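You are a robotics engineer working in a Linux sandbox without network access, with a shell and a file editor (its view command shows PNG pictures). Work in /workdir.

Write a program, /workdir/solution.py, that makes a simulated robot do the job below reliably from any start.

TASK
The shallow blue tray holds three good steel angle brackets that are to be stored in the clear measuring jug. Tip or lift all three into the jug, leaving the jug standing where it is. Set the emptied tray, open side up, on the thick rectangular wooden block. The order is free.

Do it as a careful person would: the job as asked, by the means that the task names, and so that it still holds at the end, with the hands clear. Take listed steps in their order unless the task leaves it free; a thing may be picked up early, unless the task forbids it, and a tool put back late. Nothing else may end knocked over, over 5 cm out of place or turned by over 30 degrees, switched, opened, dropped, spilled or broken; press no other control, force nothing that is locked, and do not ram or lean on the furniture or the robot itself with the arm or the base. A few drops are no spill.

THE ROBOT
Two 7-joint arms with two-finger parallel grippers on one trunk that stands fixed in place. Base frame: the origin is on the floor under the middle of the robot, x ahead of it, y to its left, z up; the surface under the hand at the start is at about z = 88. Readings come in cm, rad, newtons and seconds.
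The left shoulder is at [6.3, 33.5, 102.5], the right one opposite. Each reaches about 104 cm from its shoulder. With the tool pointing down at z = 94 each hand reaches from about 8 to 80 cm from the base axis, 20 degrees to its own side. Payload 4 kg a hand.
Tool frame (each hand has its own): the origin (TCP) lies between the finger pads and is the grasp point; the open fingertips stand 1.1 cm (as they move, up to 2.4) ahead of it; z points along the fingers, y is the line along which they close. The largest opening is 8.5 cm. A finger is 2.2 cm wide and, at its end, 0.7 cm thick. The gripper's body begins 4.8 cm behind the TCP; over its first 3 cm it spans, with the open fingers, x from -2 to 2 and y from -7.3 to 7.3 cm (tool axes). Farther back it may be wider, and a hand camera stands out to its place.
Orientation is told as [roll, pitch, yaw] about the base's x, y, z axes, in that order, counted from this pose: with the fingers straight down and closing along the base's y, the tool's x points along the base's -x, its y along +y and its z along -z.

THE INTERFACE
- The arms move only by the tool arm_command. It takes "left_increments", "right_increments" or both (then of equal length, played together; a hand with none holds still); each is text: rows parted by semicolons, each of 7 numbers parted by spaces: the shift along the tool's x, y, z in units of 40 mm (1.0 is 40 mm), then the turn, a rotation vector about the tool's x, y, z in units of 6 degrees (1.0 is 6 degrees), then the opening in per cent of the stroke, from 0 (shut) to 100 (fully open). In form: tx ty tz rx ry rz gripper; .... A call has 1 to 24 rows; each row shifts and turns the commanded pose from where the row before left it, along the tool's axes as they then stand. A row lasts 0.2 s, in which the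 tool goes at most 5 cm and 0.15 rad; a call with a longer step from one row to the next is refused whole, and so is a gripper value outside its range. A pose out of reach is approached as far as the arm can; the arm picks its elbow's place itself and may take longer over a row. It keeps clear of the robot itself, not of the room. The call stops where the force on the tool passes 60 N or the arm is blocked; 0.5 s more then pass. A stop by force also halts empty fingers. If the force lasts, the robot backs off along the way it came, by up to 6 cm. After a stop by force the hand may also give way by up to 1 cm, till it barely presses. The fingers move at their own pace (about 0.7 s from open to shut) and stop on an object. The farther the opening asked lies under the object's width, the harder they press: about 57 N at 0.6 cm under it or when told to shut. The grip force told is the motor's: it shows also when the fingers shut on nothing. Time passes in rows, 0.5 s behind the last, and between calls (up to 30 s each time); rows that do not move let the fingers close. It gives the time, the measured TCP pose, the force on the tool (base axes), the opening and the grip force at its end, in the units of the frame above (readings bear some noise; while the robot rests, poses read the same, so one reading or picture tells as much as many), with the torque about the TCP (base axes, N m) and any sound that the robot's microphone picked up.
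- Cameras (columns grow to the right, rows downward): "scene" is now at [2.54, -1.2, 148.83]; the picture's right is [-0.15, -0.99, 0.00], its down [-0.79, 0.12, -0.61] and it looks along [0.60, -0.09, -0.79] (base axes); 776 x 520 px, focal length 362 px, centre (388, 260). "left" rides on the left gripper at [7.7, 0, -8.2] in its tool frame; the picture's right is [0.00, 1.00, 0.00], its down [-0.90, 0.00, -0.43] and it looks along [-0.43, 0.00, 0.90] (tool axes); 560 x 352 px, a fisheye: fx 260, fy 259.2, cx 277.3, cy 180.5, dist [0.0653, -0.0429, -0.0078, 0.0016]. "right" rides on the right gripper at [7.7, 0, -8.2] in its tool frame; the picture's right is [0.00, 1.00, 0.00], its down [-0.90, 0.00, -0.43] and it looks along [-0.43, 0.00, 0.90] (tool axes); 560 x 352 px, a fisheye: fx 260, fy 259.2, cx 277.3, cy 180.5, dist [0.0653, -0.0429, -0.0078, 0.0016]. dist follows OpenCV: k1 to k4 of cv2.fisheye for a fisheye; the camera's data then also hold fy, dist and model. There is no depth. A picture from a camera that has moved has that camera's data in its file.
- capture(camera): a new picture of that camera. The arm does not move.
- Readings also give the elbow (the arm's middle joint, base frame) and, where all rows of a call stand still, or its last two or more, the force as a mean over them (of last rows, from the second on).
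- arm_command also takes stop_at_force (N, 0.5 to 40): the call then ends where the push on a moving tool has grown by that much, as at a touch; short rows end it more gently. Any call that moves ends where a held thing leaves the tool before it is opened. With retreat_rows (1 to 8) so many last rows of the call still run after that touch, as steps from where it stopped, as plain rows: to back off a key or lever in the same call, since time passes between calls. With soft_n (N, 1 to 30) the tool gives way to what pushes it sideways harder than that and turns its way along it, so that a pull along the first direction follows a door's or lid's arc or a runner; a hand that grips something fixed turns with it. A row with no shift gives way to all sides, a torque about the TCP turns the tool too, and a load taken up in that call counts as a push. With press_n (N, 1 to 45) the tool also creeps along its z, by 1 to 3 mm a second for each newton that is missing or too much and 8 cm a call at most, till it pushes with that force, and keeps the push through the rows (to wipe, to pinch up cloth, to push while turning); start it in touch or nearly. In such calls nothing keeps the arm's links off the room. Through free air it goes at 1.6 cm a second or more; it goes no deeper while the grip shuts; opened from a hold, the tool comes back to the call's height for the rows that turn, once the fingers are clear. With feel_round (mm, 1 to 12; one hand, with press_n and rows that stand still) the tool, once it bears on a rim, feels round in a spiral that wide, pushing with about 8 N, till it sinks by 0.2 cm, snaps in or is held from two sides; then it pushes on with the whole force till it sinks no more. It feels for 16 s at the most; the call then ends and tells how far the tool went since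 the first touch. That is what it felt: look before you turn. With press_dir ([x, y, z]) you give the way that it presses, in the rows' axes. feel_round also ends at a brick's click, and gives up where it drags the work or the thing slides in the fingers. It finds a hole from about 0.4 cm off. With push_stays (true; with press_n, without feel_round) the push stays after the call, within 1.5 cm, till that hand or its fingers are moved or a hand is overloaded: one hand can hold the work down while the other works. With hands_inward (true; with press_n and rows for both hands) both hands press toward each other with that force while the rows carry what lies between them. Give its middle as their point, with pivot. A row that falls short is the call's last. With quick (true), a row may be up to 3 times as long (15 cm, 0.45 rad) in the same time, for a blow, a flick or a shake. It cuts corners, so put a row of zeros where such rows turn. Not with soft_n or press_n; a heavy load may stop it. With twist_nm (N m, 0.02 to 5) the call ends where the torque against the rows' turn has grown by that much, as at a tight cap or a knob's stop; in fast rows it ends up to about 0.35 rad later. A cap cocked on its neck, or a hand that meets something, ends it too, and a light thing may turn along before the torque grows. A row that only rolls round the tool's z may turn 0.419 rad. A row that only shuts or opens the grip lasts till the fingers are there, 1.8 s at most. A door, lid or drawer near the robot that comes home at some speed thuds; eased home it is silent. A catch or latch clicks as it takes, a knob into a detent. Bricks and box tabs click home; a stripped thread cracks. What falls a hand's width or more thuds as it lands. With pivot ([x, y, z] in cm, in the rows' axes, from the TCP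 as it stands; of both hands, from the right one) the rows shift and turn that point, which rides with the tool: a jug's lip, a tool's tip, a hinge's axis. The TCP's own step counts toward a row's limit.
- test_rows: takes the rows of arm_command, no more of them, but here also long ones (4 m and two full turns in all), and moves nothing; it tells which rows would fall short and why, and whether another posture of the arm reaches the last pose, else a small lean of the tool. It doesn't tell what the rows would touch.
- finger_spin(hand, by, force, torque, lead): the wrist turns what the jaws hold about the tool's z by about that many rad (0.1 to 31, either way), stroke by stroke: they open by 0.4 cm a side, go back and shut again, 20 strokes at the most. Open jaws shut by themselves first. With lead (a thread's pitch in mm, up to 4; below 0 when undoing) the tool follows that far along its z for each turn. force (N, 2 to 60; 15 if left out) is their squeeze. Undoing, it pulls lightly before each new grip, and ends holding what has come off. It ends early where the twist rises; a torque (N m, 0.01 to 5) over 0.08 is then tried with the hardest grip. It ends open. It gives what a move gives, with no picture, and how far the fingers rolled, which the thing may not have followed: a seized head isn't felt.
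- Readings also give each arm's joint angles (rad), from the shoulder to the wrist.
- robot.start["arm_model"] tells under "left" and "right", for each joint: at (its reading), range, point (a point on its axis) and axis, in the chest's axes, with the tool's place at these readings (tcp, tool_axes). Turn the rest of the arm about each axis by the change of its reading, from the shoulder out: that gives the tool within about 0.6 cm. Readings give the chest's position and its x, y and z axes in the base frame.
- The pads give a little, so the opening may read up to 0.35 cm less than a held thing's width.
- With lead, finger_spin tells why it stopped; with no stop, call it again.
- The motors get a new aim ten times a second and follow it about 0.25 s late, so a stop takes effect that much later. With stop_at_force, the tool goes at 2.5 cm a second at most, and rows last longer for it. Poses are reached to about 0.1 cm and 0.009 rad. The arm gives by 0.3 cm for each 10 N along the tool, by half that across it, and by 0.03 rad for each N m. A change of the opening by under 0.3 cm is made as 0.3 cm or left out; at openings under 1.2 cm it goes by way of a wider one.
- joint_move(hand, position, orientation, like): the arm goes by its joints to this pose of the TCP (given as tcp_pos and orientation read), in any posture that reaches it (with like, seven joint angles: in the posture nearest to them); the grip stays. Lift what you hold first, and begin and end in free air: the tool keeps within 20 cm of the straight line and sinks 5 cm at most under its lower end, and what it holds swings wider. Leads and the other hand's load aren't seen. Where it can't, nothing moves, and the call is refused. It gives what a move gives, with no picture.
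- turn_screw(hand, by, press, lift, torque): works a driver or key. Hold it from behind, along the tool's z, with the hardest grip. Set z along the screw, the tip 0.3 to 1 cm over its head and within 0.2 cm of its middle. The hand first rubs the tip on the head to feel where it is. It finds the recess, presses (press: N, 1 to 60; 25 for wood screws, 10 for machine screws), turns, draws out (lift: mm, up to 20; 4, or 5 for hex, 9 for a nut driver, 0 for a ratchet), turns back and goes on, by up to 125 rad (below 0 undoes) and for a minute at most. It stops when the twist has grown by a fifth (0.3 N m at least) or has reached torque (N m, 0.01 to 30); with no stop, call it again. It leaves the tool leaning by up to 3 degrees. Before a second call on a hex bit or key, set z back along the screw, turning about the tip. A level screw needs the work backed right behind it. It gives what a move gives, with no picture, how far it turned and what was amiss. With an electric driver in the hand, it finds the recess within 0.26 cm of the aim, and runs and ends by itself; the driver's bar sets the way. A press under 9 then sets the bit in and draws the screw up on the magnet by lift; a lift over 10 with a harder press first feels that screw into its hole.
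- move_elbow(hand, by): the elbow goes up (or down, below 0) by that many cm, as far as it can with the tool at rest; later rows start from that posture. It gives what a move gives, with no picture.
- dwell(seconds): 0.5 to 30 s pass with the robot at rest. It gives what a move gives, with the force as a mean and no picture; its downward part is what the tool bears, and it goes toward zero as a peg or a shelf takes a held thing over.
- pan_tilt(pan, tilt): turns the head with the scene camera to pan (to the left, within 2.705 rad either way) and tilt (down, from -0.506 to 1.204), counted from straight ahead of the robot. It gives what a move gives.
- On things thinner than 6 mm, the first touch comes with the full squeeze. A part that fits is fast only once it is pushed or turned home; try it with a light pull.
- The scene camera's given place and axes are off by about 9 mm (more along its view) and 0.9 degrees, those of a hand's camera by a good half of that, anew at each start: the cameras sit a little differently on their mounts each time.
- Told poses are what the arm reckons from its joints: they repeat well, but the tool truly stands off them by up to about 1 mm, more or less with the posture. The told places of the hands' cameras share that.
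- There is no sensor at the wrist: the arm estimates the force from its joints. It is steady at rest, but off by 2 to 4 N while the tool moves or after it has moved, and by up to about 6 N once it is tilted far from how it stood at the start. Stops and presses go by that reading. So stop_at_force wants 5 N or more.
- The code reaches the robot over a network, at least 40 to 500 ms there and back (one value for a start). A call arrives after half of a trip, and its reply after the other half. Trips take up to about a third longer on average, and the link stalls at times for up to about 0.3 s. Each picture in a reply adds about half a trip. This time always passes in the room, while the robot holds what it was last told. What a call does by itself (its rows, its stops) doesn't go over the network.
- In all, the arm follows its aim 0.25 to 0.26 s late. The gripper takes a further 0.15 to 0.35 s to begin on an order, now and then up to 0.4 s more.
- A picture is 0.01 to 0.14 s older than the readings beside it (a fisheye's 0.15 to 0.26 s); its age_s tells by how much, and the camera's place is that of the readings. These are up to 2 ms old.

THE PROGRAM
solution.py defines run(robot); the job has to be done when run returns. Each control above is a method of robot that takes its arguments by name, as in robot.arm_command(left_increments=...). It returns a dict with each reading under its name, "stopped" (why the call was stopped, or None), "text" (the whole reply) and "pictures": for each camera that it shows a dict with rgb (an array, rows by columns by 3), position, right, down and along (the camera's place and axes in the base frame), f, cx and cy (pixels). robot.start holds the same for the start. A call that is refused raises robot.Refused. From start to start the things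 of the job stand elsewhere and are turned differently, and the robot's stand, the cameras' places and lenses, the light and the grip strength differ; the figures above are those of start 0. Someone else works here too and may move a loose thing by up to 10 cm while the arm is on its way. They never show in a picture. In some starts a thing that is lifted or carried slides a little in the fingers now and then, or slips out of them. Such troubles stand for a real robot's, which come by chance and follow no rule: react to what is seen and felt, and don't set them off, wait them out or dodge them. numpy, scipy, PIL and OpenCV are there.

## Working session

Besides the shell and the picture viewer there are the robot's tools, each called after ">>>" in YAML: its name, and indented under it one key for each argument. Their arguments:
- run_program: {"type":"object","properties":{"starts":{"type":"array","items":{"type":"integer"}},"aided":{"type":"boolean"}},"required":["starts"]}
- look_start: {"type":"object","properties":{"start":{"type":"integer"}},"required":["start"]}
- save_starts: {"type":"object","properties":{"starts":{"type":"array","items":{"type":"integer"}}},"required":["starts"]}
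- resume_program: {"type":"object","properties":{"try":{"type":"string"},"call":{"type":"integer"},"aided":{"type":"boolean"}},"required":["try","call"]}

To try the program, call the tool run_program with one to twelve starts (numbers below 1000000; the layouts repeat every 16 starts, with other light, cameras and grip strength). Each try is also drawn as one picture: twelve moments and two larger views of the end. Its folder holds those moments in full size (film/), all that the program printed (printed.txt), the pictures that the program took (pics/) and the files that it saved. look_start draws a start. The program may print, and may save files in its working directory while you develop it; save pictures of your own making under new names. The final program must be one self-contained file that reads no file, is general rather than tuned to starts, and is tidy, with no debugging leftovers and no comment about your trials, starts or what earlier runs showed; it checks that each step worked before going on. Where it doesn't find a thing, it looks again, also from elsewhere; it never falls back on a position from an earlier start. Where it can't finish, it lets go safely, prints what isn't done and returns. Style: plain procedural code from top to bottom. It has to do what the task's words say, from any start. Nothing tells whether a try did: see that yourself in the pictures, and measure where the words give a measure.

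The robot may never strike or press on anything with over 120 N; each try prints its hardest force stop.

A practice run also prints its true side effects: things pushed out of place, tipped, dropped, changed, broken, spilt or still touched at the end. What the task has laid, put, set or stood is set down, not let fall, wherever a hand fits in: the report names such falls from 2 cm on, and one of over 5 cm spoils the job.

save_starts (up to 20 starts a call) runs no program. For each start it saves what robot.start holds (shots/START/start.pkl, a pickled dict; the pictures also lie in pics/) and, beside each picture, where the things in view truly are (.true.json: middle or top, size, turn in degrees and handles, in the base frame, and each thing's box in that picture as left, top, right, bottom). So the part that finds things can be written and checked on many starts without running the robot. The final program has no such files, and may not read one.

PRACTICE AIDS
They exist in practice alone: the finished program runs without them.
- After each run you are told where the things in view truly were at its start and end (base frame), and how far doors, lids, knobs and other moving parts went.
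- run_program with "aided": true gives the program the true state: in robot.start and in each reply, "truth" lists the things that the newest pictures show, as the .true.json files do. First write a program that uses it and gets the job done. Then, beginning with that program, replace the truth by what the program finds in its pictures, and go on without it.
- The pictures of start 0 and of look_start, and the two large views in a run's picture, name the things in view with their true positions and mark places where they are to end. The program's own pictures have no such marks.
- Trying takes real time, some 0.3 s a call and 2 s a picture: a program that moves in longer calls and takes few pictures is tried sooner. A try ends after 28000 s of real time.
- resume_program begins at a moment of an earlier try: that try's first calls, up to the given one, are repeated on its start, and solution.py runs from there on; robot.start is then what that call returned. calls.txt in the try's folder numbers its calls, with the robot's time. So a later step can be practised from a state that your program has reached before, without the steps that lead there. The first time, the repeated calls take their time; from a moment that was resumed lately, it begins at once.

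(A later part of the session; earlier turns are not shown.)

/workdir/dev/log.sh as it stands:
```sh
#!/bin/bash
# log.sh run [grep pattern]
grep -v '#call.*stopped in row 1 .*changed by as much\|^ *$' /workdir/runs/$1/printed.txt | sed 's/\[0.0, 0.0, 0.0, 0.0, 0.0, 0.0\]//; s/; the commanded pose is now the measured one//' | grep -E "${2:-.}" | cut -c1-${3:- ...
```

>>> run_program:
  starts: [5,12,13,14]
  aided: true

```text
start 5: the program ran to its end; ended at 815 s after 348 calls; force stops 0; side effects: none; picture: runs/015_start5/film.png
truly, at the start (base frame, cm): angle bracket middle [59.2, 4.3, 90.3], turned -79.0 degrees; measuring jug middle [46.7, 33.0, 95.2], turned -83.0 degrees; angle bracket middle [56.0, 11.0, 90.3], turned 180.0 degrees; angle bracket middle [55.0, 18.7, 90.3], turned 58.0 degrees; hinge tray middle [56.0, 11.0, 89.0], turned -90.0 degrees; butcher block sample middle [65.8, -21.6, 89.9], turned 26.0 degrees; red shop rag middle [46.0, -25.0, 88.3], its own corners [[51.5, -18.4, 88.1], [50.9, -18.3, 88.3], [50.9, -18.7, 88.4], [51.4, -19.0, 88.6]], 27% lying open
truly, at the end (base frame, cm): angle bracket middle [46.9, 34.8, 90.6], turned 94.0 degrees; measuring jug middle [46.7, 33.0, 95.2], turned -83.0 degrees; angle bracket middle [46.2, 39.5, 89.5], turned -135.0 degrees; angle bracket middle [45.7, 35.6, 90.4], turned -63.0 degrees; hinge tray middle [65.6, -21.6, 92.8], turned -154.0 degrees; butcher block sample middle [65.8, -21.6, 89.9], turned 26.0 degrees; test pump lever middle [60.5, -52.0, 111.3], turned to -0.0 degrees (shut 0.0, open 32.0); spare wafer downlight middle [44.0, 55.0, 88.8], turned 180.0 degrees; push-fit test cap middle [42.0, -69.0, 89.4], turned 180.0 degrees; spare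 wafer downlight middle [44.0, 72.0, 88.8], turned 180.0 degrees; test pump bleed valve middle [59.9, -68.0, 93.4], turned to 0.0 degrees (shut 0.0, open 90.0); light colour dial middle [63.0, 59.0, 91.0], turned to 0.0 degrees (shut 0.0, open 120.0); test pump piston middle [74.0, -52.0, 102.5], slid to 0.0 (shut 0.0, open 3.0); test stub union wing nut middle [62.0, -74.0, 95.4], turned to 90.0 degrees (shut 0.0, open 90.0)
truly, parts that move: light colour dial turns from 0 (shut) to 120 (open) degrees: 0 at the start, 0 to 0 on the way, 0 at the end; test pump lever turns from 0 (shut) to 32 (open) degrees: -0 at the start, -0 to -0 on the way, -0 at the end; test cap release tab turns from 0 (shut) to 14 (open) degrees: -0 at the start, -0 to -0 on the way, -0 at the end; test pump bleed valve turns from 0 (shut) to 90 (open) degrees: 0 at the start, 0 to 0 on the way, 0 at the end; test pump piston slides from 0 (shut) to 30 (open) mm: 0 at the start, 0 to 0 on the way, 0 at the end; test stub union wing nut turns from 0 (shut) to 90 (open) degrees: 90 at the start, 90 to 90 on the way, 90 at the end; ground fault reset button slides from 0 (shut) to 4 (open) mm: -0 at the start, -0 to -0 on the way, -0 at the end; ground fault test button slides from 0 (shut) to 4 (open) mm: -0 at the start, -0 to -0 on the way, -0 at the end
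, 90)]
  759 c321 p137 survey block 0.90 ([66.02, -21.59, 89.9] y26 t0)
  772 c327 p140 tray 1.00 ([56.01, 10.88, 88.96] y90 t0) [-0.012, 0.179, 0.239, -0.002, -0.004, 0.001]
  777 c329 p141 block 0.95 ([65.69, -21.6, 89.9] y26 t0)
  782 c332 p142 tray still 0.95 ([0.06, -0.02, 0.0] y0 t0)
  #moved hinge tray [56.0, 10.9, 89.0] -90.0 -> [65.6, -21.6, 94.7] -154.0 1 at 795.4 
  795 c337 p143 in hand 1.00 ([0.09, 0.03, -0.03] y0 t0)
  795 c337 p143 block match 0.53
  #call 339 798.5 ["stopped in row 1 (right hand): the force on the tool changed by as much as was asked; the commanded pose now lies on the row's line, as far along as t"] [35.89, 51.93, 123.06] [62.96, -16.36, 94.7]
  798 c339 p143 set down [-0.009, 0.042, 1.169]
  #moved hinge tray [65.6, -21.6, 94.7] -154.0 -> [65.6, -21.6, 92.8] -154.0 0 at 803.9 
  811 c347 p146 tray 1.00 ([65.58, -21.59, 92.78] y26 t1) [0.0, 0.0, 0.0, 0.0, 0.0, 0.0]
not done: only 2 of the 3 brackets were seen to arrive in the jug
#end 814.8 348 calls

start 12: the program ran to its end; ended at 398 s after 209 calls; force stops 0; side effects: none; picture: runs/015_start12/film.png
truly, at the start (base frame, cm): angle bracket middle [56.7, -1.4, 90.3], turned -143.0 degrees; measuring jug middle [37.8, 24.9, 95.2], turned 155.0 degrees; angle bracket middle [56.0, 6.0, 90.3], turned 180.0 degrees; angle bracket middle [55.4, 14.3, 90.3], turned 142.0 degrees; hinge tray middle [56.0, 6.0, 89.0], turned -90.0 degrees; butcher block sample middle [53.4, -19.3, 90.1], turned -43.0 degrees; red shop rag middle [46.0, -30.0, 88.3], its own corners [[51.3, -23.5, 88.1], [50.9, -23.4, 88.1], [50.8, -23.7, 88.2], [51.4, -24.1, 88.3]], 26% lying open
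truly, at the end (base frame, cm): angle bracket middle [39.8, 23.4, 90.5], turned -10.0 degrees; measuring jug middle [37.6, 25.2, 95.2], turned 159.0 degrees; angle bracket middle [37.7, 26.7, 90.4], turned -64.0 degrees; angle bracket middle [41.9, 25.0, 91.3], turned -2.0 degrees; hinge tray middle [53.3, -19.5, 93.0], turned -43.0 degrees; butcher block sample middle [53.4, -19.3, 90.1], turned -43.0 degrees; test pump lever middle [60.4, -57.0, 111.3], turned to -0.0 degrees (shut 0.0, open 32.0); spare wafer downlight middle [44.0, 50.0, 88.8], turned 180.0 degrees; spare wafer downlight middle [44.0, 67.0, 88.8], turned 180.0 degrees; test cap release tab middle [40.3, -74.0, 89.4], turned to -0.0 degrees (shut 0.0, open 14.0); push-fit test cap middle [42.0, -74.0, 89.4], turned 180.0 degrees; light colour dial middle [62.9, 54.0, 91.0], turned to 0.0 degrees (shut 0.0, open 120.0); red shop rag middle [46.0, -30.0, 88.3], its own corners [[51.3, -23.5, 88.1], [50.9, -23.4, 88.1], [50.8, -23.7, 88.2], [51.4, -24.1, 88.3]], 26% lying open; test pump piston middle [74.0, -57.0, 102.5], slid to 0.0 (shut 0.0, open 3.0); test pump bleed valve middle [59.9, -73.0, 93.4], turned to 0.0 degrees (shut 0.0, open 90.0); downlight test switch middle [62.7, 66.0, 90.6], turned to -0.0 degrees (shut 0.0, open 48.0)
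truly, parts that move: light colour dial turns from 0 (shut) to 120 (open) degrees: 0 at the start, 0 to 0 on the way, 0 at the end; downlight test switch turns from 0 (shut) to 48 (open) degrees: -0 at the start, -0 to -0 on the way, -0 at the end; test pump lever turns from 0 (shut) to 32 (open) degrees: -0 at the start, -0 to -0 on the way, -0 at the end; test cap release tab turns from 0 (shut) to 14 (open) degrees: -0 at the start, -0 to -0 on the way, -0 at the end; test pump piston slides from 0 (shut) to 30 (open) mm: 0 at the start, 0 to 0 on the way, 0 at the end; test pump bleed valve turns from 0 (shut) to 90 (open) degrees: 0 at the start, 0 to 0 on the way, 0 at the end; ground fault reset button slides from 0 (shut) to 4 (open) mm: -0 at the start, -0 to -0 on the way, -0 at the end; ground fault test button slides from 0 (shut) to 4 (open) mm: -0 at the start, -0 to -0 on the way, -0 at the end
 91.3], 158)]
  344 c182 p64 survey block 0.98 ([53.73, -19.33, 89.9] y138 t0)
  355 c188 p67 tray 1.00 ([56.16, 5.91, 88.95] y89 t0) [0.475, -0.225, 1.233, -0.018, -0.011, 0.016]
  360 c190 p68 block 0.95 ([53.27, -19.4, 89.9] y136 t0)
  366 c193 p69 tray still 1.00 ([0.11, 0.02, -0.01] y0 t0)
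  #moved hinge tray [56.0, 6.0, 89.0] -90.0 -> [53.2, -19.4, 94.9] -44.0 0 at 377.2 
  377 c198 p70 in hand 1.00 ([0.13, -0.02, -0.09] y-1 t1)
  377 c198 p70 block match 0.72
  #call 200 380.3 ["stopped in row 1 (right hand): the force on the tool changed by as much as was asked; the commanded pose now lies on the row's line, as far along as t"] [36.06, 52.05, 122.81] [57.5, -15.38, 94.96]
  380 c200 p70 set down [0.046, 0.022, 1.157]
  #moved hinge tray [53.2, -19.4, 94.9] -44.0 -> [53.3, -19.5, 93.0] -43.0 2 at 385.7 
  392 c208 p73 tray 1.00 ([53.37, -19.51, 92.98] y136 t2) [0.0, 0.0, 0.0, 0.0, 0.0, 0.0]
done: the brackets are in the jug and the tray stands on the block
#end 397.6 209 calls

start 13: the program ran to its end; ended at 442 s after 209 calls; force stops 0; side effects: none; picture: runs/015_start13/film.png
truly, at the start (base frame, cm): angle bracket middle [41.9, 8.3, 90.3], turned 90.0 degrees; measuring jug middle [52.7, 21.4, 95.2], turned -169.0 degrees; angle bracket middle [46.0, 1.0, 90.3], turned 180.0 degrees; angle bracket middle [48.5, 7.5, 90.3], turned 97.0 degrees; hinge tray middle [46.0, 1.0, 89.0], turned -90.0 degrees; butcher block sample middle [50.4, -28.3, 90.1], turned -108.0 degrees; red shop rag middle [36.0, -35.0, 88.3], its own corners [[41.4, -28.6, 88.1], [40.9, -28.5, 88.3], [40.9, -28.9, 88.5], [41.4, -29.5, 88.7]], 27% lying open; spare wafer downlight middle [34.0, 45.0, 88.8], turned 180.0 degrees; red ball valve middle [75.9, -24.0, 123.5], turned -96.0 degrees
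truly, at the end (base frame, cm): angle bracket middle [54.6, 19.1, 90.6], turned -62.0 degrees; measuring jug middle [52.9, 21.0, 95.2], turned -169.0 degrees; angle bracket middle [53.0, 22.6, 90.6], turned -77.0 degrees; angle bracket middle [52.9, 23.0, 90.4], turned -88.0 degrees; hinge tray middle [50.2, -28.2, 93.0], turned -108.0 degrees; butcher block sample middle [50.4, -28.3, 90.1], turned -108.0 degrees; test pump lever middle [50.4, -62.0, 111.3], turned to -0.0 degrees (shut 0.0, open 32.0); spare wafer downlight middle [34.0, 45.0, 88.8], turned 180.0 degrees; spare wafer downlight middle [34.0, 62.0, 88.8], turned 180.0 degrees; test pump piston middle [64.0, -62.0, 102.5], slid to 0.0 (shut 0.0, open 3.0); light colour dial middle [52.9, 49.0, 91.0], turned to 0.0 degrees (shut 0.0, open 120.0); downlight test switch middle [52.7, 61.0, 90.6], turned to -0.0 degrees (shut 0.0, open 48.0); red shop rag middle [36.0, -35.0, 88.3], its own corners [[41.4, -28.6, 88.1], [40.9, -28.5, 88.3], [40.9, -28.9, 88.5], [41.4, -29.5, 88.7]], 27% lying open; range hood fan rotor middle [52.0, 73.6, 94.5], turned to -0.0 degrees (shut 0.0, open 360.0); yellow ball valve lever middle [75.6, -52.5, 126.2], turned to -0.0 degrees (shut 90.0, open 0.0); yellow ball valve middle [75.9, -49.0, 123.5], turned -94.0 degrees
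truly, parts that move: light colour dial turns from 0 (shut) to 120 (open) degrees: 0 at the start, 0 to 0 on the way, 0 at the end; downlight test switch turns from 0 (shut) to 48 (open) degrees: -0 at the start, -0 to -0 on the way, -0 at the end; range hood fan rotor turns from 0 (shut) to 360 (open) degrees: -0 at the start, -0 to -0 on the way, -0 at the end; test pump lever turns from 0 (shut) to 32 (open) degrees: -0 at the start, -0 to -0 on the way, -0 at the end; test pump piston slides from 0 (shut) to 30 (open) mm: 0 at the start, 0 to 0 on the way, 0 at the end; yellow ball valve lever turns from 90 (shut) to 0 (open) degrees: -0 at the start, -0 to -0 on the way, -0 at the end; spare red ball valve lever turns from 90 (shut) to 0 (open) degrees: 0 at the start, 0 to 0 on the way, 0 at the end; test pump bleed valve turns from 0 (shut) to 90 (open) degrees: 0 at the start, 0 to 0 on the way, 0 at the end
90.4], 90)]
  388 c182 p75 survey block 0.96 ([49.86, -28.15, 89.9] y70 t0)
  399 c188 p78 tray 0.99 ([45.94, 1.08, 89.0] y90 t0) [0.449, -0.578, -0.539, 0.005, -0.003, -0.002]
  404 c190 p79 block 0.96 ([50.38, -28.19, 89.9] y72 t0)
  409 c193 p80 tray still 1.00 ([0.07, -0.09, 0.03] y0 t0)
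  #moved hinge tray [45.9, 1.1, 89.0] -90.0 -> [50.3, -28.2, 94.8] -108.0 0 at 421.6 
  422 c198 p81 in hand 1.00 ([0.02, -0.06, -0.0] y0 t1)
  422 c198 p81 block match 0.73
  #call 200 424.5 ["stopped in row 1 (right hand): the force on the tool changed by as much as was asked; the commanded pose now lies on the row's line, as far along as t"] [35.86, 51.97, 123.06] [55.81, -30.07, 94.88]
  424 c200 p81 set down [-0.032, -0.007, 1.387]
  #moved hinge tray [50.3, -28.2, 94.8] -108.0 -> [50.2, -28.2, 93.0] -108.0 1 at 430.9 
  437 c208 p84 tray 1.00 ([50.28, -28.22, 93.05] y72 t1) [0.0, 0.0, 0.0, 0.0, 0.0, 0.0]
done: the brackets are in the jug and the tray stands on the block
#end 441.6 209 calls

start 14: the program ran to its end; ended at 608 s after 303 calls; force stops 0; side effects: none; picture: runs/015_start14/film.png
truly, at the start (base frame, cm): angle bracket middle [58.8, -0.3, 90.3], turned -47.0 degrees; measuring jug middle [70.9, 36.8, 95.2], turned 125.0 degrees; angle bracket middle [56.0, 6.0, 90.3], turned 180.0 degrees; angle bracket middle [55.0, 10.7, 90.3], turned -13.0 degrees; hinge tray middle [56.0, 6.0, 89.0], turned -90.0 degrees; butcher block sample middle [65.6, -19.2, 89.9], turned -60.0 degrees; red shop rag middle [46.0, -30.0, 88.3], its own corners [[51.5, -23.4, 88.1], [50.9, -23.3, 88.3], [50.9, -23.7, 88.4], [51.4, -24.0, 88.6]], 27% lying open
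truly, at the end (base frame, cm): angle bracket middle [73.7, 33.7, 89.9], turned -21.0 degrees; measuring jug middle [71.1, 37.0, 95.2], turned 120.0 degrees; angle bracket middle [62.7, 40.1, 90.0], turned 82.0 degrees; angle bracket middle [71.2, 34.0, 89.9], turned 30.0 degrees; hinge tray middle [65.6, -18.9, 92.8], turned -59.0 degrees; butcher block sample middle [65.6, -19.2, 89.9], turned -60.0 degrees; test pump lever middle [60.4, -57.0, 111.3], turned to -0.0 degrees (shut 0.0, open 32.0); spare wafer downlight middle [44.0, 50.0, 88.8], turned 180.0 degrees; spare wafer downlight middle [44.0, 67.0, 88.8], turned 180.0 degrees; test cap release tab middle [40.3, -74.0, 89.4], turned to -0.0 degrees (shut 0.0, open 14.0); push-fit test cap middle [42.0, -74.0, 89.4], turned 180.0 degrees; light colour dial middle [62.9, 54.0, 91.0], turned to 0.0 degrees (shut 0.0, open 120.0); red shop rag middle [46.0, -30.0, 88.3], its own corners [[51.5, -23.4, 88.1], [50.9, -23.3, 88.3], [50.9, -23.7, 88.4], [51.4, -24.0, 88.6]], 27% lying open; test pump piston middle [74.0, -57.0, 102.5], slid to 0.0 (shut 0.0, open 3.0); test pump bleed valve middle [59.9, -73.0, 93.4], turned to 0.0 degrees (shut 0.0, open 90.0); downlight test switch middle [62.7, 66.0, 90.6], turned to -0.0 degrees (shut 0.0, open 48.0)
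truly, parts that move: light colour dial turns from 0 (shut) to 120 (open) degrees: 0 at the start, 0 to 0 on the way, 0 at the end; downlight test switch turns from 0 (shut) to 48 (open) degrees: -0 at the start, -0 to -0 on the way, -0 at the end; test pump lever turns from 0 (shut) to 32 (open) degrees: -0 at the start, -0 to -0 on the way, -0 at the end; test cap release tab turns from 0 (shut) to 14 (open) degrees: -0 at the start, -0 to -0 on the way, -0 at the end; test pump piston slides from 0 (shut) to 30 (open) mm: 0 at the start, 0 to 0 on the way, 0 at the end; test pump bleed valve turns from 0 (shut) to 90 (open) degrees: 0 at the start, 0 to 0 on the way, 0 at the end; ground fault reset button slides from 0 (shut) to 4 (open) mm: -0 at the start, -0 to -0 on the way, -0 at the end; ground fault test button slides from 0 (shut) to 4 (open) mm: -0 at the start, -0 to -0 on the way, -0 at the end
51 c275 p109 tray 1.00 ([56.13, 5.86, 88.85] y89 t0) [0.0, 0.0, 0.0, 0.0, 0.0, 0.0]
  559 c281 p112 tray 0.98 ([56.17, 5.94, 88.99] y89 t1) [0.0, 0.0, 0.0, 0.0, 0.0, 0.0]
  564 c283 p113 block 0.96 ([65.45, -19.13, 89.9] y120 t0)
  576 c287 p114 tray still 1.00 ([-0.09, 0.21, -0.06] y-0 t0)
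  #moved hinge tray [56.1, 5.9, 89.0] -90.0 -> [65.5, -19.3, 94.8] -60.0 0 at 587.8 
  588 c292 p115 in hand 1.00 ([-0.16, 0.23, -0.05] y-0 t0)
  588 c292 p115 block match 0.75
  #call 294 590.9 ["stopped in row 1 (right hand): the force on the tool changed by as much as was asked; the commanded pose now lies on the row's line, as far along as t"] [36.11, 52.1, 123.04] [60.31, -21.42, 94.84]
  591 c294 p115 set down [0.011, 0.063, 1.032]
  #moved hinge tray [65.5, -19.3, 94.8] -60.0 -> [65.6, -18.9, 92.8] -59.0 0 at 597.7 
  604 c302 p118 tray 0.99 ([65.64, -18.82, 92.74] y120 t1) [0.0, 0.0, 0.0, 0.0, 0.0, 0.0]
done: the brackets are in the jug and the tray stands on the block
#end 608.4 303 calls
```

```bash
cd /workdir; for s in 5 14; do echo == $s; dev/log.sh 015_start$s 'trying|giving|#call.*stopped|changed|TEST|#brackets| grip |jug change| brackets \[\[0\.[3-9]' 150 | head -48; done
```

```text
== 5
  #brackets [([59.2, 4.3, 90.3], 0), ([56.0, 11.0, 90.3], 0), ([55.0, 18.7, 90.3], 0)]
  26 c12 p7 brackets [[0.79 ([59.33, 4.33, 90.12] y-82 t0)] [0.76 ([54.93, 18.79, 90.12] y61 t0)] [0.75 ([56.04, 11.04, 90.17] y180 t2)] [0.09 ([52.87
  40 c17 p8 grip 0.24 3.03 2.20 [59.079, 6.187, 92.325, 0.134, 0.0, 0.0]
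  47 c21 p8 TEST DROP 0.57 [51.38, 23.12, 110.04]
trying again: test drop
  50 c24 p9 jug change 0.00
  59 c30 p12 brackets [[0.78 ([54.9, 18.8, 90.12] y58 t0)] [0.76 ([56.07, 10.99, 90.14] y-178 t2)] [0.60 ([51.76, 24.43, 90.09] y81 t2)] [0.16 ([51.8,
  71 c35 p13 grip 0.24 2.99 2.20 [53.919, 17.202, 92.325, 2.59, 0.0, 0.0]
  89 c45 p16 jug change 14.27
  99 c51 p19 brackets [[0.75 ([56.04, 11.06, 90.13] y-180 t2)] [0.61 ([51.71, 24.46, 90.04] y82 t1)] [0.14 ([55.0, 23.5, 89.77] y86 t84)] [0.12 ([51.6
  112 c56 p20 grip 0.24 3.00 2.20 [57.92, 11.063, 92.28, 1.573, 0.0, 0.0]
  119 c60 p20 TEST DROP 0.34 [54.27, 19.23, 109.99]
trying again: test drop
  124 c63 p21 jug change 0.00
  134 c69 p24 brackets [[0.60 ([51.72, 24.39, 90.18] y79 t2)] [0.19 ([51.76, 23.32, 90.13] y5 t1)] [0.12 ([55.06, 23.41, 89.91] y86 t85)] [0.09 ([51.2
  145 c74 p25 grip 0.32 2.02 2.20 [51.622, 22.797, 92.98, 2.957, -0.106, -0.106]
  164 c84 p28 jug change 14.77
  #brackets [([46.9, 34.8, 90.6], 0), ([59.2, 36.1, 90.0], 0), ([45.7, 35.6, 90.4], 90)]
  180 c93 p32 changed [[57.717, 34.68] [61.967, 21.93] [84.217, 2.18]]
  190 c99 p35 brackets [[0.84 ([59.22, 36.05, 89.99] y-92 t1)] [0.56 ([46.03, 35.65, 90.07] y-80 t6)] [0.34 ([46.52, 34.76, 90.07] y96 t1)] [-0.03 ([4
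  201 c104 p36 grip 0.24 2.96 2.20 [59.284, 37.923, 92.171, 3.109, 0.0, 0.0]
  206 c108 p36 TEST DROP 0.14 [57.48, 37.56, 109.99]
trying again: test drop
  213 c111 p37 jug change 0.00
  #brackets [([46.9, 34.8, 90.6], 0), ([46.2, 39.5, 89.5], 90), ([45.7, 35.6, 90.4], 90)]
  232 c120 p41 changed [[45.207, 41.418] [32.707, 17.168] [61.957, 21.918]]
  240 c126 p44 brackets [[0.61 ([46.9, 34.7, 89.98] y93 t0)] [0.53 ([46.22, 39.62, 89.58] y-44 t91)] [0.45 ([45.66, 35.67, 89.98] y-89 t0)] [0.04 ([46
trying again: no way found to take a bracket
  #brackets [([46.9, 34.8, 90.6], 0), ([46.2, 39.5, 89.5], 90), ([45.7, 35.6, 90.4], 90)]
  260 c135 p48 changed [[32.711, 16.181] [45.211, 41.431] [42.461, 25.431]]
  294 c147 p54 brackets [[0.61 ([46.91, 34.75, 90.06] y94 t2)] [0.52 ([46.22, 39.65, 89.6] y-42 t90)] [0.49 ([45.71, 35.62, 89.99] y-87 t0)] [0.04 ([4
trying again: no way found to take a bracket
  #brackets [([46.9, 34.8, 90.6], 0), ([46.2, 39.5, 89.5], 90), ([45.7, 35.6, 90.4], 90)]
  316 c156 p58 changed [[43.738, 40.442] [32.738, 20.192] [34.988, 29.692] [61.988, 21.942]]
  325 c162 p61 brackets [[0.58 ([46.88, 34.78, 90.11] y91 t1)] [0.56 ([46.07, 39.52, 89.62] y-45 t88)] [0.38 ([45.58, 35.67, 89.98] y-88 t0)] [0.02 ([
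trying again: no way found to take a bracket
  #brackets [([46.9, 34.8, 90.6], 0), ([46.2, 39.5, 89.5], 90), ([45.7, 35.6, 90.4], 90)]
  346 c171 p65 changed [[32.704, 20.161] [43.704, 40.411] [34.204, 29.161] [61.704, 21.911]]
  377 c183 p71 brackets [[0.57 ([46.1, 39.47, 89.58] y-44 t89)] [0.54 ([46.97, 34.77, 89.98] y94 t0)] [0.36 ([45.54, 35.65, 89.99] y-88 t0)] [0.05 ([4
trying again: no way found to take a bracket
  #brackets [([46.9, 34.8, 90.6], 0), ([46.2, 39.5, 89.5], 90), ([45.7, 35.6, 90.4], 90)]
  400 c192 p75 changed [[32.725, 20.664] [43.725, 40.414] [34.225, 30.164] [61.975, 21.914]]
  433 c204 p81 brackets [[0.57 ([45.98, 39.58, 89.59] y-44 t88)] [0.53 ([46.93, 34.8, 90.0] y93 t1)] [0.39 ([45.67, 35.59, 89.99] y-93 t2)] [0.00 ([45
trying again: no way found to take a bracket
  #brackets [([46.9, 34.8, 90.6], 0), ([46.2, 39.5, 89.5], 90), ([45.7, 35.6, 90.4], 90)]
  455 c213 p85 changed [[32.494, 20.922] [43.494, 40.672] [40.994, 27.672] [32.494, 30.672]]
  488 c225 p91 brackets [[0.55 ([46.09, 39.58, 89.6] y-43 t90)] [0.49 ([46.95, 34.83, 89.98] y91 t0)] [0.38 ([45.67, 35.73, 89.96] y-88 t2)] [0.12 ([4
trying again: no way found to take a bracket
== 14
  #brackets [([58.8, -0.3, 90.3], 0), ([56.0, 6.0, 90.3], 0), ([55.0, 10.7, 90.3], 0)]
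  32 c13 p7 brackets [[0.87 ([54.99, 10.91, 90.14] y-17 t2)] [0.79 ([56.11, 6.1, 90.19] y180 t3)] [0.69 ([58.91, -0.23, 90.12] y-44 t0)] [0.17 ([53.05
  47 c18 p8 grip 0.23 2.92 2.20 [58.009, 6.094, 92.282, 1.57, 0.0, 0.0]
  54 c22 p8 TEST DROP 0.57 [65.69, 23.76, 110.08]
trying again: test drop
  60 c25 p9 jug change 2.10
  69 c31 p12 brackets [[0.82 ([55.09, 10.79, 90.12] y-14 t2)] [0.72 ([58.97, -0.28, 90.17] y-46 t2)] [0.24 ([52.26, 14.68, 89.68] y-3 t100)] [0.06 ([5
  83 c36 p13 grip 0.23 2.87 2.20 [53.255, 11.245, 92.257, 1.323, 0.0, 0.0]
  105 c47 p16 jug change 5.84
  115 c53 p19 brackets [[0.70 ([58.82, -0.3, 90.12] y-43 t0)] [0.21 ([52.34, 14.62, 89.78] y5 t96)] [0.00 ([58.79, -0.25, 90.25] y-46 t2)] [-0.01 ([60
  128 c58 p20 grip 0.00 3.09 2.20 [57.46, 0.984, 92.325, 0.815, 0.0, 0.0]
trying again: the fingers did not close on the bracket
  141 c66 p23 brackets [[0.87 ([56.16, 7.23, 90.12] y-46 t0)] [0.24 ([52.34, 15.25, 88.43] y-105 t131)] [0.02 ([52.14, 14.66, 89.71] y-1 t98)] [0.00 (
  155 c71 p24 grip 0.23 3.08 2.20 [54.87, 8.59, 92.325, 0.762, 0.0, 0.0]
  #call 72 156.6 ['stopped in row 6 (left hand): the held thing left the tool'] [54.84, 8.56, 101.73] [35.95, -51.92, 123.04]
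trying again: left hand: stopped in row 6 (left hand): the held thing left the tool
  162 c76 p25 jug change 0.00
  171 c82 p28 brackets [[0.66 ([54.29, 2.46, 89.9] y-18 t94)] [0.22 ([52.22, 15.45, 88.23] y-104 t137)] [0.07 ([52.67, 2.83, 90.16] y-110 t12)] [0.09 
  182 c87 p29 grip 0.23 2.79 2.20 [55.412, 3.936, 91.867, 2.846, -0.106, 0.106]
  202 c97 p32 jug change 8.70
  #brackets [([73.7, 33.7, 89.9], 90), ([61.7, 40.4, 89.5], 90), ([71.2, 33.9, 89.9], 90)]
  218 c106 p36 changed [[60.561, 39.862] [77.561, 36.612] [48.561, -4.888]]
  227 c112 p39 brackets [[0.68 ([61.7, 40.66, 89.6] y130 t90)] [0.25 ([70.23, 35.02, 89.59] y155 t87)] [0.22 ([69.91, 33.16, 89.95] y139 t3)] [0.19 ([
  239 c117 p40 grip 0.23 2.14 2.20 [59.1, 40.664, 90.854, 2.3, 0.566, -0.566]
  246 c121 p40 TEST DROP 0.31 [60.84, 41.41, 109.93]
trying again: test drop
  250 c124 p41 jug change 0.11
  #brackets [([73.7, 33.7, 89.9], 90), ([62.7, 40.1, 90.0], 0), ([71.2, 34.0, 89.9], 90)]
  267 c133 p45 changed [[61.827, 40.607] [33.327, 24.357] [34.077, 33.357] [41.077, 42.107]]
  278 c139 p48 brackets [[0.70 ([62.6, 40.24, 89.96] y80 t2)] [0.47 ([71.28, 34.07, 89.6] y122 t90)] [0.27 ([70.29, 35.29, 89.61] y154 t90)] [0.16 ([6
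trying again: no way found to take a bracket
  #brackets [([73.7, 33.7, 89.9], 90), ([62.7, 40.1, 90.0], 0), ([71.2, 34.0, 89.9], 90)]
  300 c148 p52 changed [[62.063, 40.338] [41.563, 41.838] [33.563, 32.088] [77.813, 36.588]]
  310 c154 p55 brackets [[0.70 ([62.7, 40.24, 90.04] y80 t2)] [0.51 ([71.26, 34.14, 89.57] y122 t90)] [0.28 ([70.23, 35.26, 89.58] y156 t86)] [0.17 ([
trying again: no way found to take a bracket
  #brackets [([73.7, 33.7, 89.9], 90), ([62.7, 40.1, 90.0], 0), ([71.2, 34.0, 89.9], 90)]
  330 c163 p59 changed [[62.057, 40.355] [41.807, 41.855] [33.557, 31.605] [48.557, 35.355]]
  340 c169 p62 brackets [[0.73 ([62.67, 40.18, 89.94] y82 t0)] [0.52 ([71.27, 34.06, 89.62] y122 t90)] [0.19 ([68.15, 45.69, 89.98] y-97 t0)] [0.04 ([
trying again: no way found to take a bracket
  #brackets [([73.7, 33.7, 89.9], 90), ([62.7, 40.1, 90.0], 0), ([71.2, 34.0, 89.9], 90)]
  361 c178 p66 changed [[62.084, 40.351] [41.834, 41.851] [33.334, 31.601] [48.334, 35.101]]
  370 c184 p69 brackets [[0.72 ([62.66, 40.22, 89.99] y82 t2)] [0.53 ([71.29, 34.12, 89.66] y123 t90)] [0.19 ([68.15, 46.56, 88.21] y83 t145)] [0.03 (
trying again: no way found to take a bracket
  #brackets [([73.7, 33.7, 89.9], 90), ([62.7, 40.1, 90.0], 0), ([71.2, 34.0, 89.9], 90)]
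  391 c193 p73 changed [[62.073, 40.347] [41.573, 41.597] [33.323, 31.347] [48.323, 35.097]]
  400 c199 p76 brackets [[0.73 ([62.71, 40.21, 90.02] y82 t2)] [0.50 ([71.24, 34.1, 89.6] y121 t90)] [0.25 ([70.21, 34.95, 89.59] y156 t89)] [0.19 ([6
trying again: no way found to take a bracket
  #brackets [([73.7, 33.7, 89.9], 90), ([62.7, 40.1, 90.0], 0), ([71.2, 34.0, 89.9], 90)]
```

```bash
cd /workdir/dev; ls; cat build.sh; wc -l p*.py; cat p1_motion.py
```

```text
base.py
base2.py
blocks.pkl
build.sh
collect.py
data.py
dbg.py
ed.py
geo.py
heads.pkl
lib.py
log.sh
mkblock.py
mkhead.py
mounts.pkl
p1_motion.py
p2_camera.py
p3_things.py
p4_brackets.py
p5_plan.py
p6_main.py
sheet.py
show.py
t0.py
t1.py
t10.py
t11.py
t12.py
t13.py
t14.py
t2.py
t20.py
t21.py
t22.py
t23.py
t24.py
t25.py
t26.py
t27.py
t28.py
t29.py
t3.py
t4.py
t4.txt
t5.py
t5.txt
t6.py
t7.py
t8.py
t9.py
x_drop.py
#!/bin/bash
cd /workdir/dev
if [ "$1" = final ]; then cat p1_motion.py p2_camera.py p3_things.py p4_brackets.py p5_plan.py p6_main.py | grep -v '#DBG' > ../solution.py
else cat p1_motion.py p2_camera.py p3_things.py p4_brackets.py p5_plan.py p6_main.py $1 dbg.py > ../solution.py; fi
python -m py_compile ../solution.py && wc -l ../solution.py
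  251 p1_motion.py
  171 p2_camera.py
  120 p3_things.py
  164 p4_brackets.py
  162 p5_plan.py
  397 p6_main.py
 1265 total
"""Lift three angle brackets from the blue tray into the jug, then set the tray on the wooden block.

Lengths are in cm, angles in rad, all in the base frame. A hand's pose is the vector
[x, y, z, yaw, lean x, lean y]; a thing's frame is the pair (middle, axes as columns).
"""
import itertools

import cv2
import numpy as np
from scipy import ndimage
from scipy.spatial.transform import Rotation

BENCH, BENCH_DEPTH = 88.0, 58.0
TRAY = np.array([11.0, 6.0, 1.0])       # half sizes
TRAY_WALL = 0.3
BLOCK = np.array([10.0, 7.5, 1.9])
SHEET = 0.25                            # a bracket has two legs of 4 x 3 cm, this thick
LEGS = [(np.array([0, 0, SHEET / 2 - 2]), np.array([2, 1.5, SHEET / 2])),
        (np.array([SHEET / 2 - 2, 0, 0]), np.array([SHEET / 2, 1.5, 2]))]
RIM_Z, RIM_R, FOOT_R = BENCH + 14.5, 5.9, 4.8
SHELVES = [(143.0, 26.0, np.inf), (120.0, 13.0, 0.0)]   # underside, depth from the wall, left end

SIDE = {"left": 1, "right": -1}
UPPER_ARM, FOREARM, WRIST = 42.1, 31.4, 31.0
SPINS = (0.3, 5.9)                      # how far the last joint may be turned from its end
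STROKE = 8.5
TIP = 2.4                               # nearly shut fingertips, ahead of the TCP
CAMERA = np.array([7.7, 0.0, -8.2])
TRAVEL_Z = RIM_Z + 7.5
DOWN = np.diag([-1.0, 1.0, -1.0])
UP = np.array([0.0, 0.0, 1.0])
FELL_SHORT = "the arm fell short of its aim"


class Trouble(Exception):
    """A step did not work out."""


# ---------------------------------------------------------------- geometry

def unit(v):
    return v / (np.linalg.norm(v, axis=-1, keepdims=True) + 1e-9)


def wrap(angle, low=-np.pi, span=2 * np.pi):
    return (angle - low) % span + low


def turned(yaw):
    return Rotation.from_euler("z", yaw).as_matrix()


def yaw_of(axes):
    return np.arctan2(axes[1, 0], axes[0, 0])


def tilt_of(axes):
    return np.arccos(np.clip(axes[2, 2], -1, 1))


def place(frame, points):
    return frame[0] + np.asarray(points) @ frame[1].T


def local(frame, points):
    return (np.asarray(points) - frame[0]) @ frame[1]


def compose(frame, inner):
    return place(frame, inner[0]), frame[1] @ inner[1]


def relative(frame, other):
    return local(frame, other[0]), frame[1].T @ other[1]


def nudged(frame, change):
    return frame[0] + change[:3], Rotation.from_rotvec(change[3:]).as_matrix() @ frame[1]


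def corners(half):
    return np.array(list(itertools.product((-1, 1), repeat=3))) * half


def box_distance(points, half):
    out = np.abs(points) - half
    return np.linalg.norm(np.maximum(out, 0), axis=-1) + np.minimum(out.max(-1), 0)


# ---------------------------------------------------------------- poses and moves

def tool_axes(pose):
    return Rotation.from_rotvec([pose[5], -pose[4], 0]).as_matrix() @ turned(pose[3]) @ DOWN


def tool_frame(pose):
    return pose[:3], tool_axes(pose)


def arm_span(hand, pose):
    """From the shoulder to the wrist."""
    return pose[:3] - WRIST * tool_axes(pose)[:, 2] - [6.3, 33.5 * SIDE[hand], 102.5]


def heading(hand, pose):
    span = arm_span(hand, pose)
    return np.arctan2(span[1], span[0])


def spin(hand, pose):
    """How far the hand is turned from the end of its last joint, where the camera faces the shoulder."""
    return SIDE[hand] * (pose[3] - heading(hand, pose))


def make_pose(hand, position, axes, near_spin=np.pi):
    along = axes[:, 2]
    lean = unit(along[:2]) * np.arccos(np.clip(-along[2], -1, 1))
    upright = Rotation.from_rotvec([-lean[1], lean[0], 0]).as_matrix() @ axes @ DOWN
    pose = np.r_[position, yaw_of(upright), lean]
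    pose[3] = heading(hand, pose) + SIDE[hand] * wrap(spin(hand, pose), near_spin - np.pi)
    return pose


def measured_frame(reading, hand):
    axes = Rotation.from_euler("xyz", reading[hand + "_orientation"]).as_matrix() @ DOWN
    return np.array(reading[hand + "_tcp_pos"], float), axes


def pose_now(job, hand):
    reading = job["reading"]
    return make_pose(hand, *measured_frame(reading, hand), np.pi - reading[hand + "_joint angles"][6])


def hand_balls(opening):
    """The hand and wrist as balls in the tool's frame: rows of x, y, z, radius."""
    gap = opening / 2
    tip = np.sqrt(5.75 ** 2 - (gap - 0.55) ** 2) - 3.3
    half = [(x, gap + r, tip - back, r) for x in (-0.7, 0, 0.7)
            for back, r in ((0.38, 0.38), (1.1, 0.5), (2.0, 0.65), (3.2, 0.75))]
    joint, knuckle = np.array([0, gap + 2.5, tip - 5.1, 0.9]), np.array([0, 5.6 + 0.2 * gap, -6.4 - 0.6 * gap, 0.9])
    half += [joint + (knuckle - joint) * s for s in np.linspace(0, 1, 5)]
    half += [(0.9, gap + 0.8, tip - 4.7, 1.1), (-0.9, gap + 0.8, tip - 4.7, 1.1), (0, 1.2, -7.6, 3.0),
             (5.5, 2.5, -16, 3.0)]
    middle = [(8.2, 0, -9.3, 2.3), (5.5, 0, -11, 1.5), (0, 0, -11.5, 4.0)]
    middle += [(0, 0, -z, 4.5) for z in (15, 19, 23, 27)] + [(0, 0, -WRIST, 5.5)]
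    return np.vstack([half, np.array(half) * [1, -1, 1, 1], middle])


def shelf_room(job, pose):
    """The least distance from the wrist to the wall and to the shelves that hang on it."""
    balls = hand_balls(0)[-8:]
    x, y, z = place(tool_frame(pose), balls[:, :3]).T
    rooms = [np.linalg.norm(np.maximum([job["wall"] - depth - x, y - end, underside - z], 0), axis=0)
             for underside, depth, end in SHELVES]
    return (np.min(rooms + [job["wall"] - x], axis=0) - balls[:, 3]).min()


def strain(hand, pose):
    """Over 0 where the arm nears its full length or the wrist its full bend, over 1 beyond them."""
    span = arm_span(hand, pose)
    length = np.linalg.norm(span)
    bow = np.arccos(np.clip((length ** 2 + FOREARM ** 2 - UPPER_ARM ** 2) / (2 * length * FOREARM), -1, 1))
    bend = np.arccos(span @ tool_axes(pose)[:, 2] / length) - bow
    return max((length - 69.0) / 4.0, (bend - 1.8) / 0.22)


def eased(job, hand, pose, held=np.zeros(3)):
    """The pose, leaned about the tool's point `held` till the arm is at ease and clear of the shelves."""
    point = place(tool_frame(pose), held)
    outward = unit(point[:2] - [6.3, 33.5 * SIDE[hand]])
    for lean in np.arange(0, 1.2, 0.04):
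        for way in (outward, unit(outward + [2, 0])):
            leaned = np.r_[point, pose[3], pose[4:] + lean * way]
            leaned[:3] -= tool_axes(leaned) @ held
            if strain(hand, leaned) <= 0 and shelf_room(job, leaned) > 2.5:
                return leaned
    raise Trouble("%s is out of the %s hand's reach" % (np.round(point), hand))


def easy_pose(job, hand, point, turn, held=np.zeros(3)):
    """The most upright pose with that spin that has the tool's point `held` at `point`."""
    pose = np.r_[point, 0, 0, 0].astype(float)
    pose[3] = heading(hand, pose) + SIDE[hand] * turn
    pose[:3] -= tool_axes(pose) @ held
    pose = eased(job, hand, pose, held)
    pose[3] += SIDE[hand] * (np.clip(spin(hand, pose), *SPINS) - spin(hand, pose))
    return pose


def backed(pose, distance):
    """The pose drawn back along the fingers."""
    return np.r_[pose[:3] - distance * tool_axes(pose)[:, 2], pose[3:]]


def raised(job, hand, pose):
    return eased(job, hand, np.r_[pose[:2], max(TRAVEL_Z, pose[2]), pose[3:]])


def path_rows(poses, opening, speed):
    """Rows for arm_command that lead through the poses, easing in and out of each stretch."""
    rows = []
    for a, b in zip(poses, poses[1:]):
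        need = max(np.linalg.norm(b[:3] - a[:3]) / (0.2 * speed), np.linalg.norm(b[3:] - a[3:]) / 0.12)
        steps = np.ones(max(1, int(np.ceil(need)))) if need < 3 else np.r_[0.5, np.ones(int(np.ceil(need)) - 1), 0.5]
        chain = [tool_frame(a + (b - a) * s) for s in np.r_[0, np.cumsum(steps) / steps.sum()]]
        for here, there in zip(chain, chain[1:]):
            turn = Rotation.from_matrix(here[1].T @ there[1]).as_rotvec(degrees=True)
            rows.append(np.r_[local(here, there[0]) / 4, turn / 6, min(100, 100 * opening / STROKE)])
    return rows


def as_text(rows):
    return "; ".join(" ".join("%.4f" % value for value in row) for row in rows)


def move(job, hand, poses, speed=18.0, **guard):
    """Go through the poses with the grip as it is. Returns why the move was stopped, or None."""
    rows = path_rows([pose_now(job, hand)] + list(poses), job["opening"][hand], speed)
    for first in range(0, len(rows), 24):
        job["reading"] = job["robot"].arm_command(**{hand + "_increments": as_text(rows[first:first + 24])}, **guard)
        if job["reading"]["stopped"]:
            return job["reading"]["stopped"]
    if np.linalg.norm(pose_now(job, hand)[:3] - poses[-1][:3]) > 1.0:
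        return FELL_SHORT
    return None


def must_move(job, hand, poses, speed=18.0, **guard):
    stopped = move(job, hand, poses, speed, **guard)
    if stopped:
        raise Trouble("%s hand: %s" % (hand, stopped))


def set_grip(job, hand, opening):
    """Open or shut the fingers; returns the opening that they came to."""
    job["opening"][hand] = opening
    row = [0] * 6 + [min(100, 100 * opening / STROKE)]
    job["reading"] = job["robot"].arm_command(**{hand + "_increments": as_text([row])})
    return job["reading"][hand + "_width"]


def in_reach(job, hand, poses):
    """Ask the robot whether the arm can follow this path from where it is."""
    poses = [pose_now(job, hand)] + list(poses)
    chain = [tool_frame(poses[0])]
    for a, b in zip(poses, poses[1:]):
        parts = int(np.linalg.norm(b[3:] - a[3:]) / 0.8) + 1
        chain += [tool_frame(a + (b - a) * (i + 1) / parts) for i in range(parts)]
    rows = [np.r_[local(here, there[0]) / 4, Rotation.from_matrix(here[1].T @ there[1]).as_rotvec(degrees=True) / 6, 50]
            for here, there in zip(chain, chain[1:])]
    return "fall short" not in job["robot"].test_rows(**{hand + "_increments": as_text(rows)})["text"]
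```

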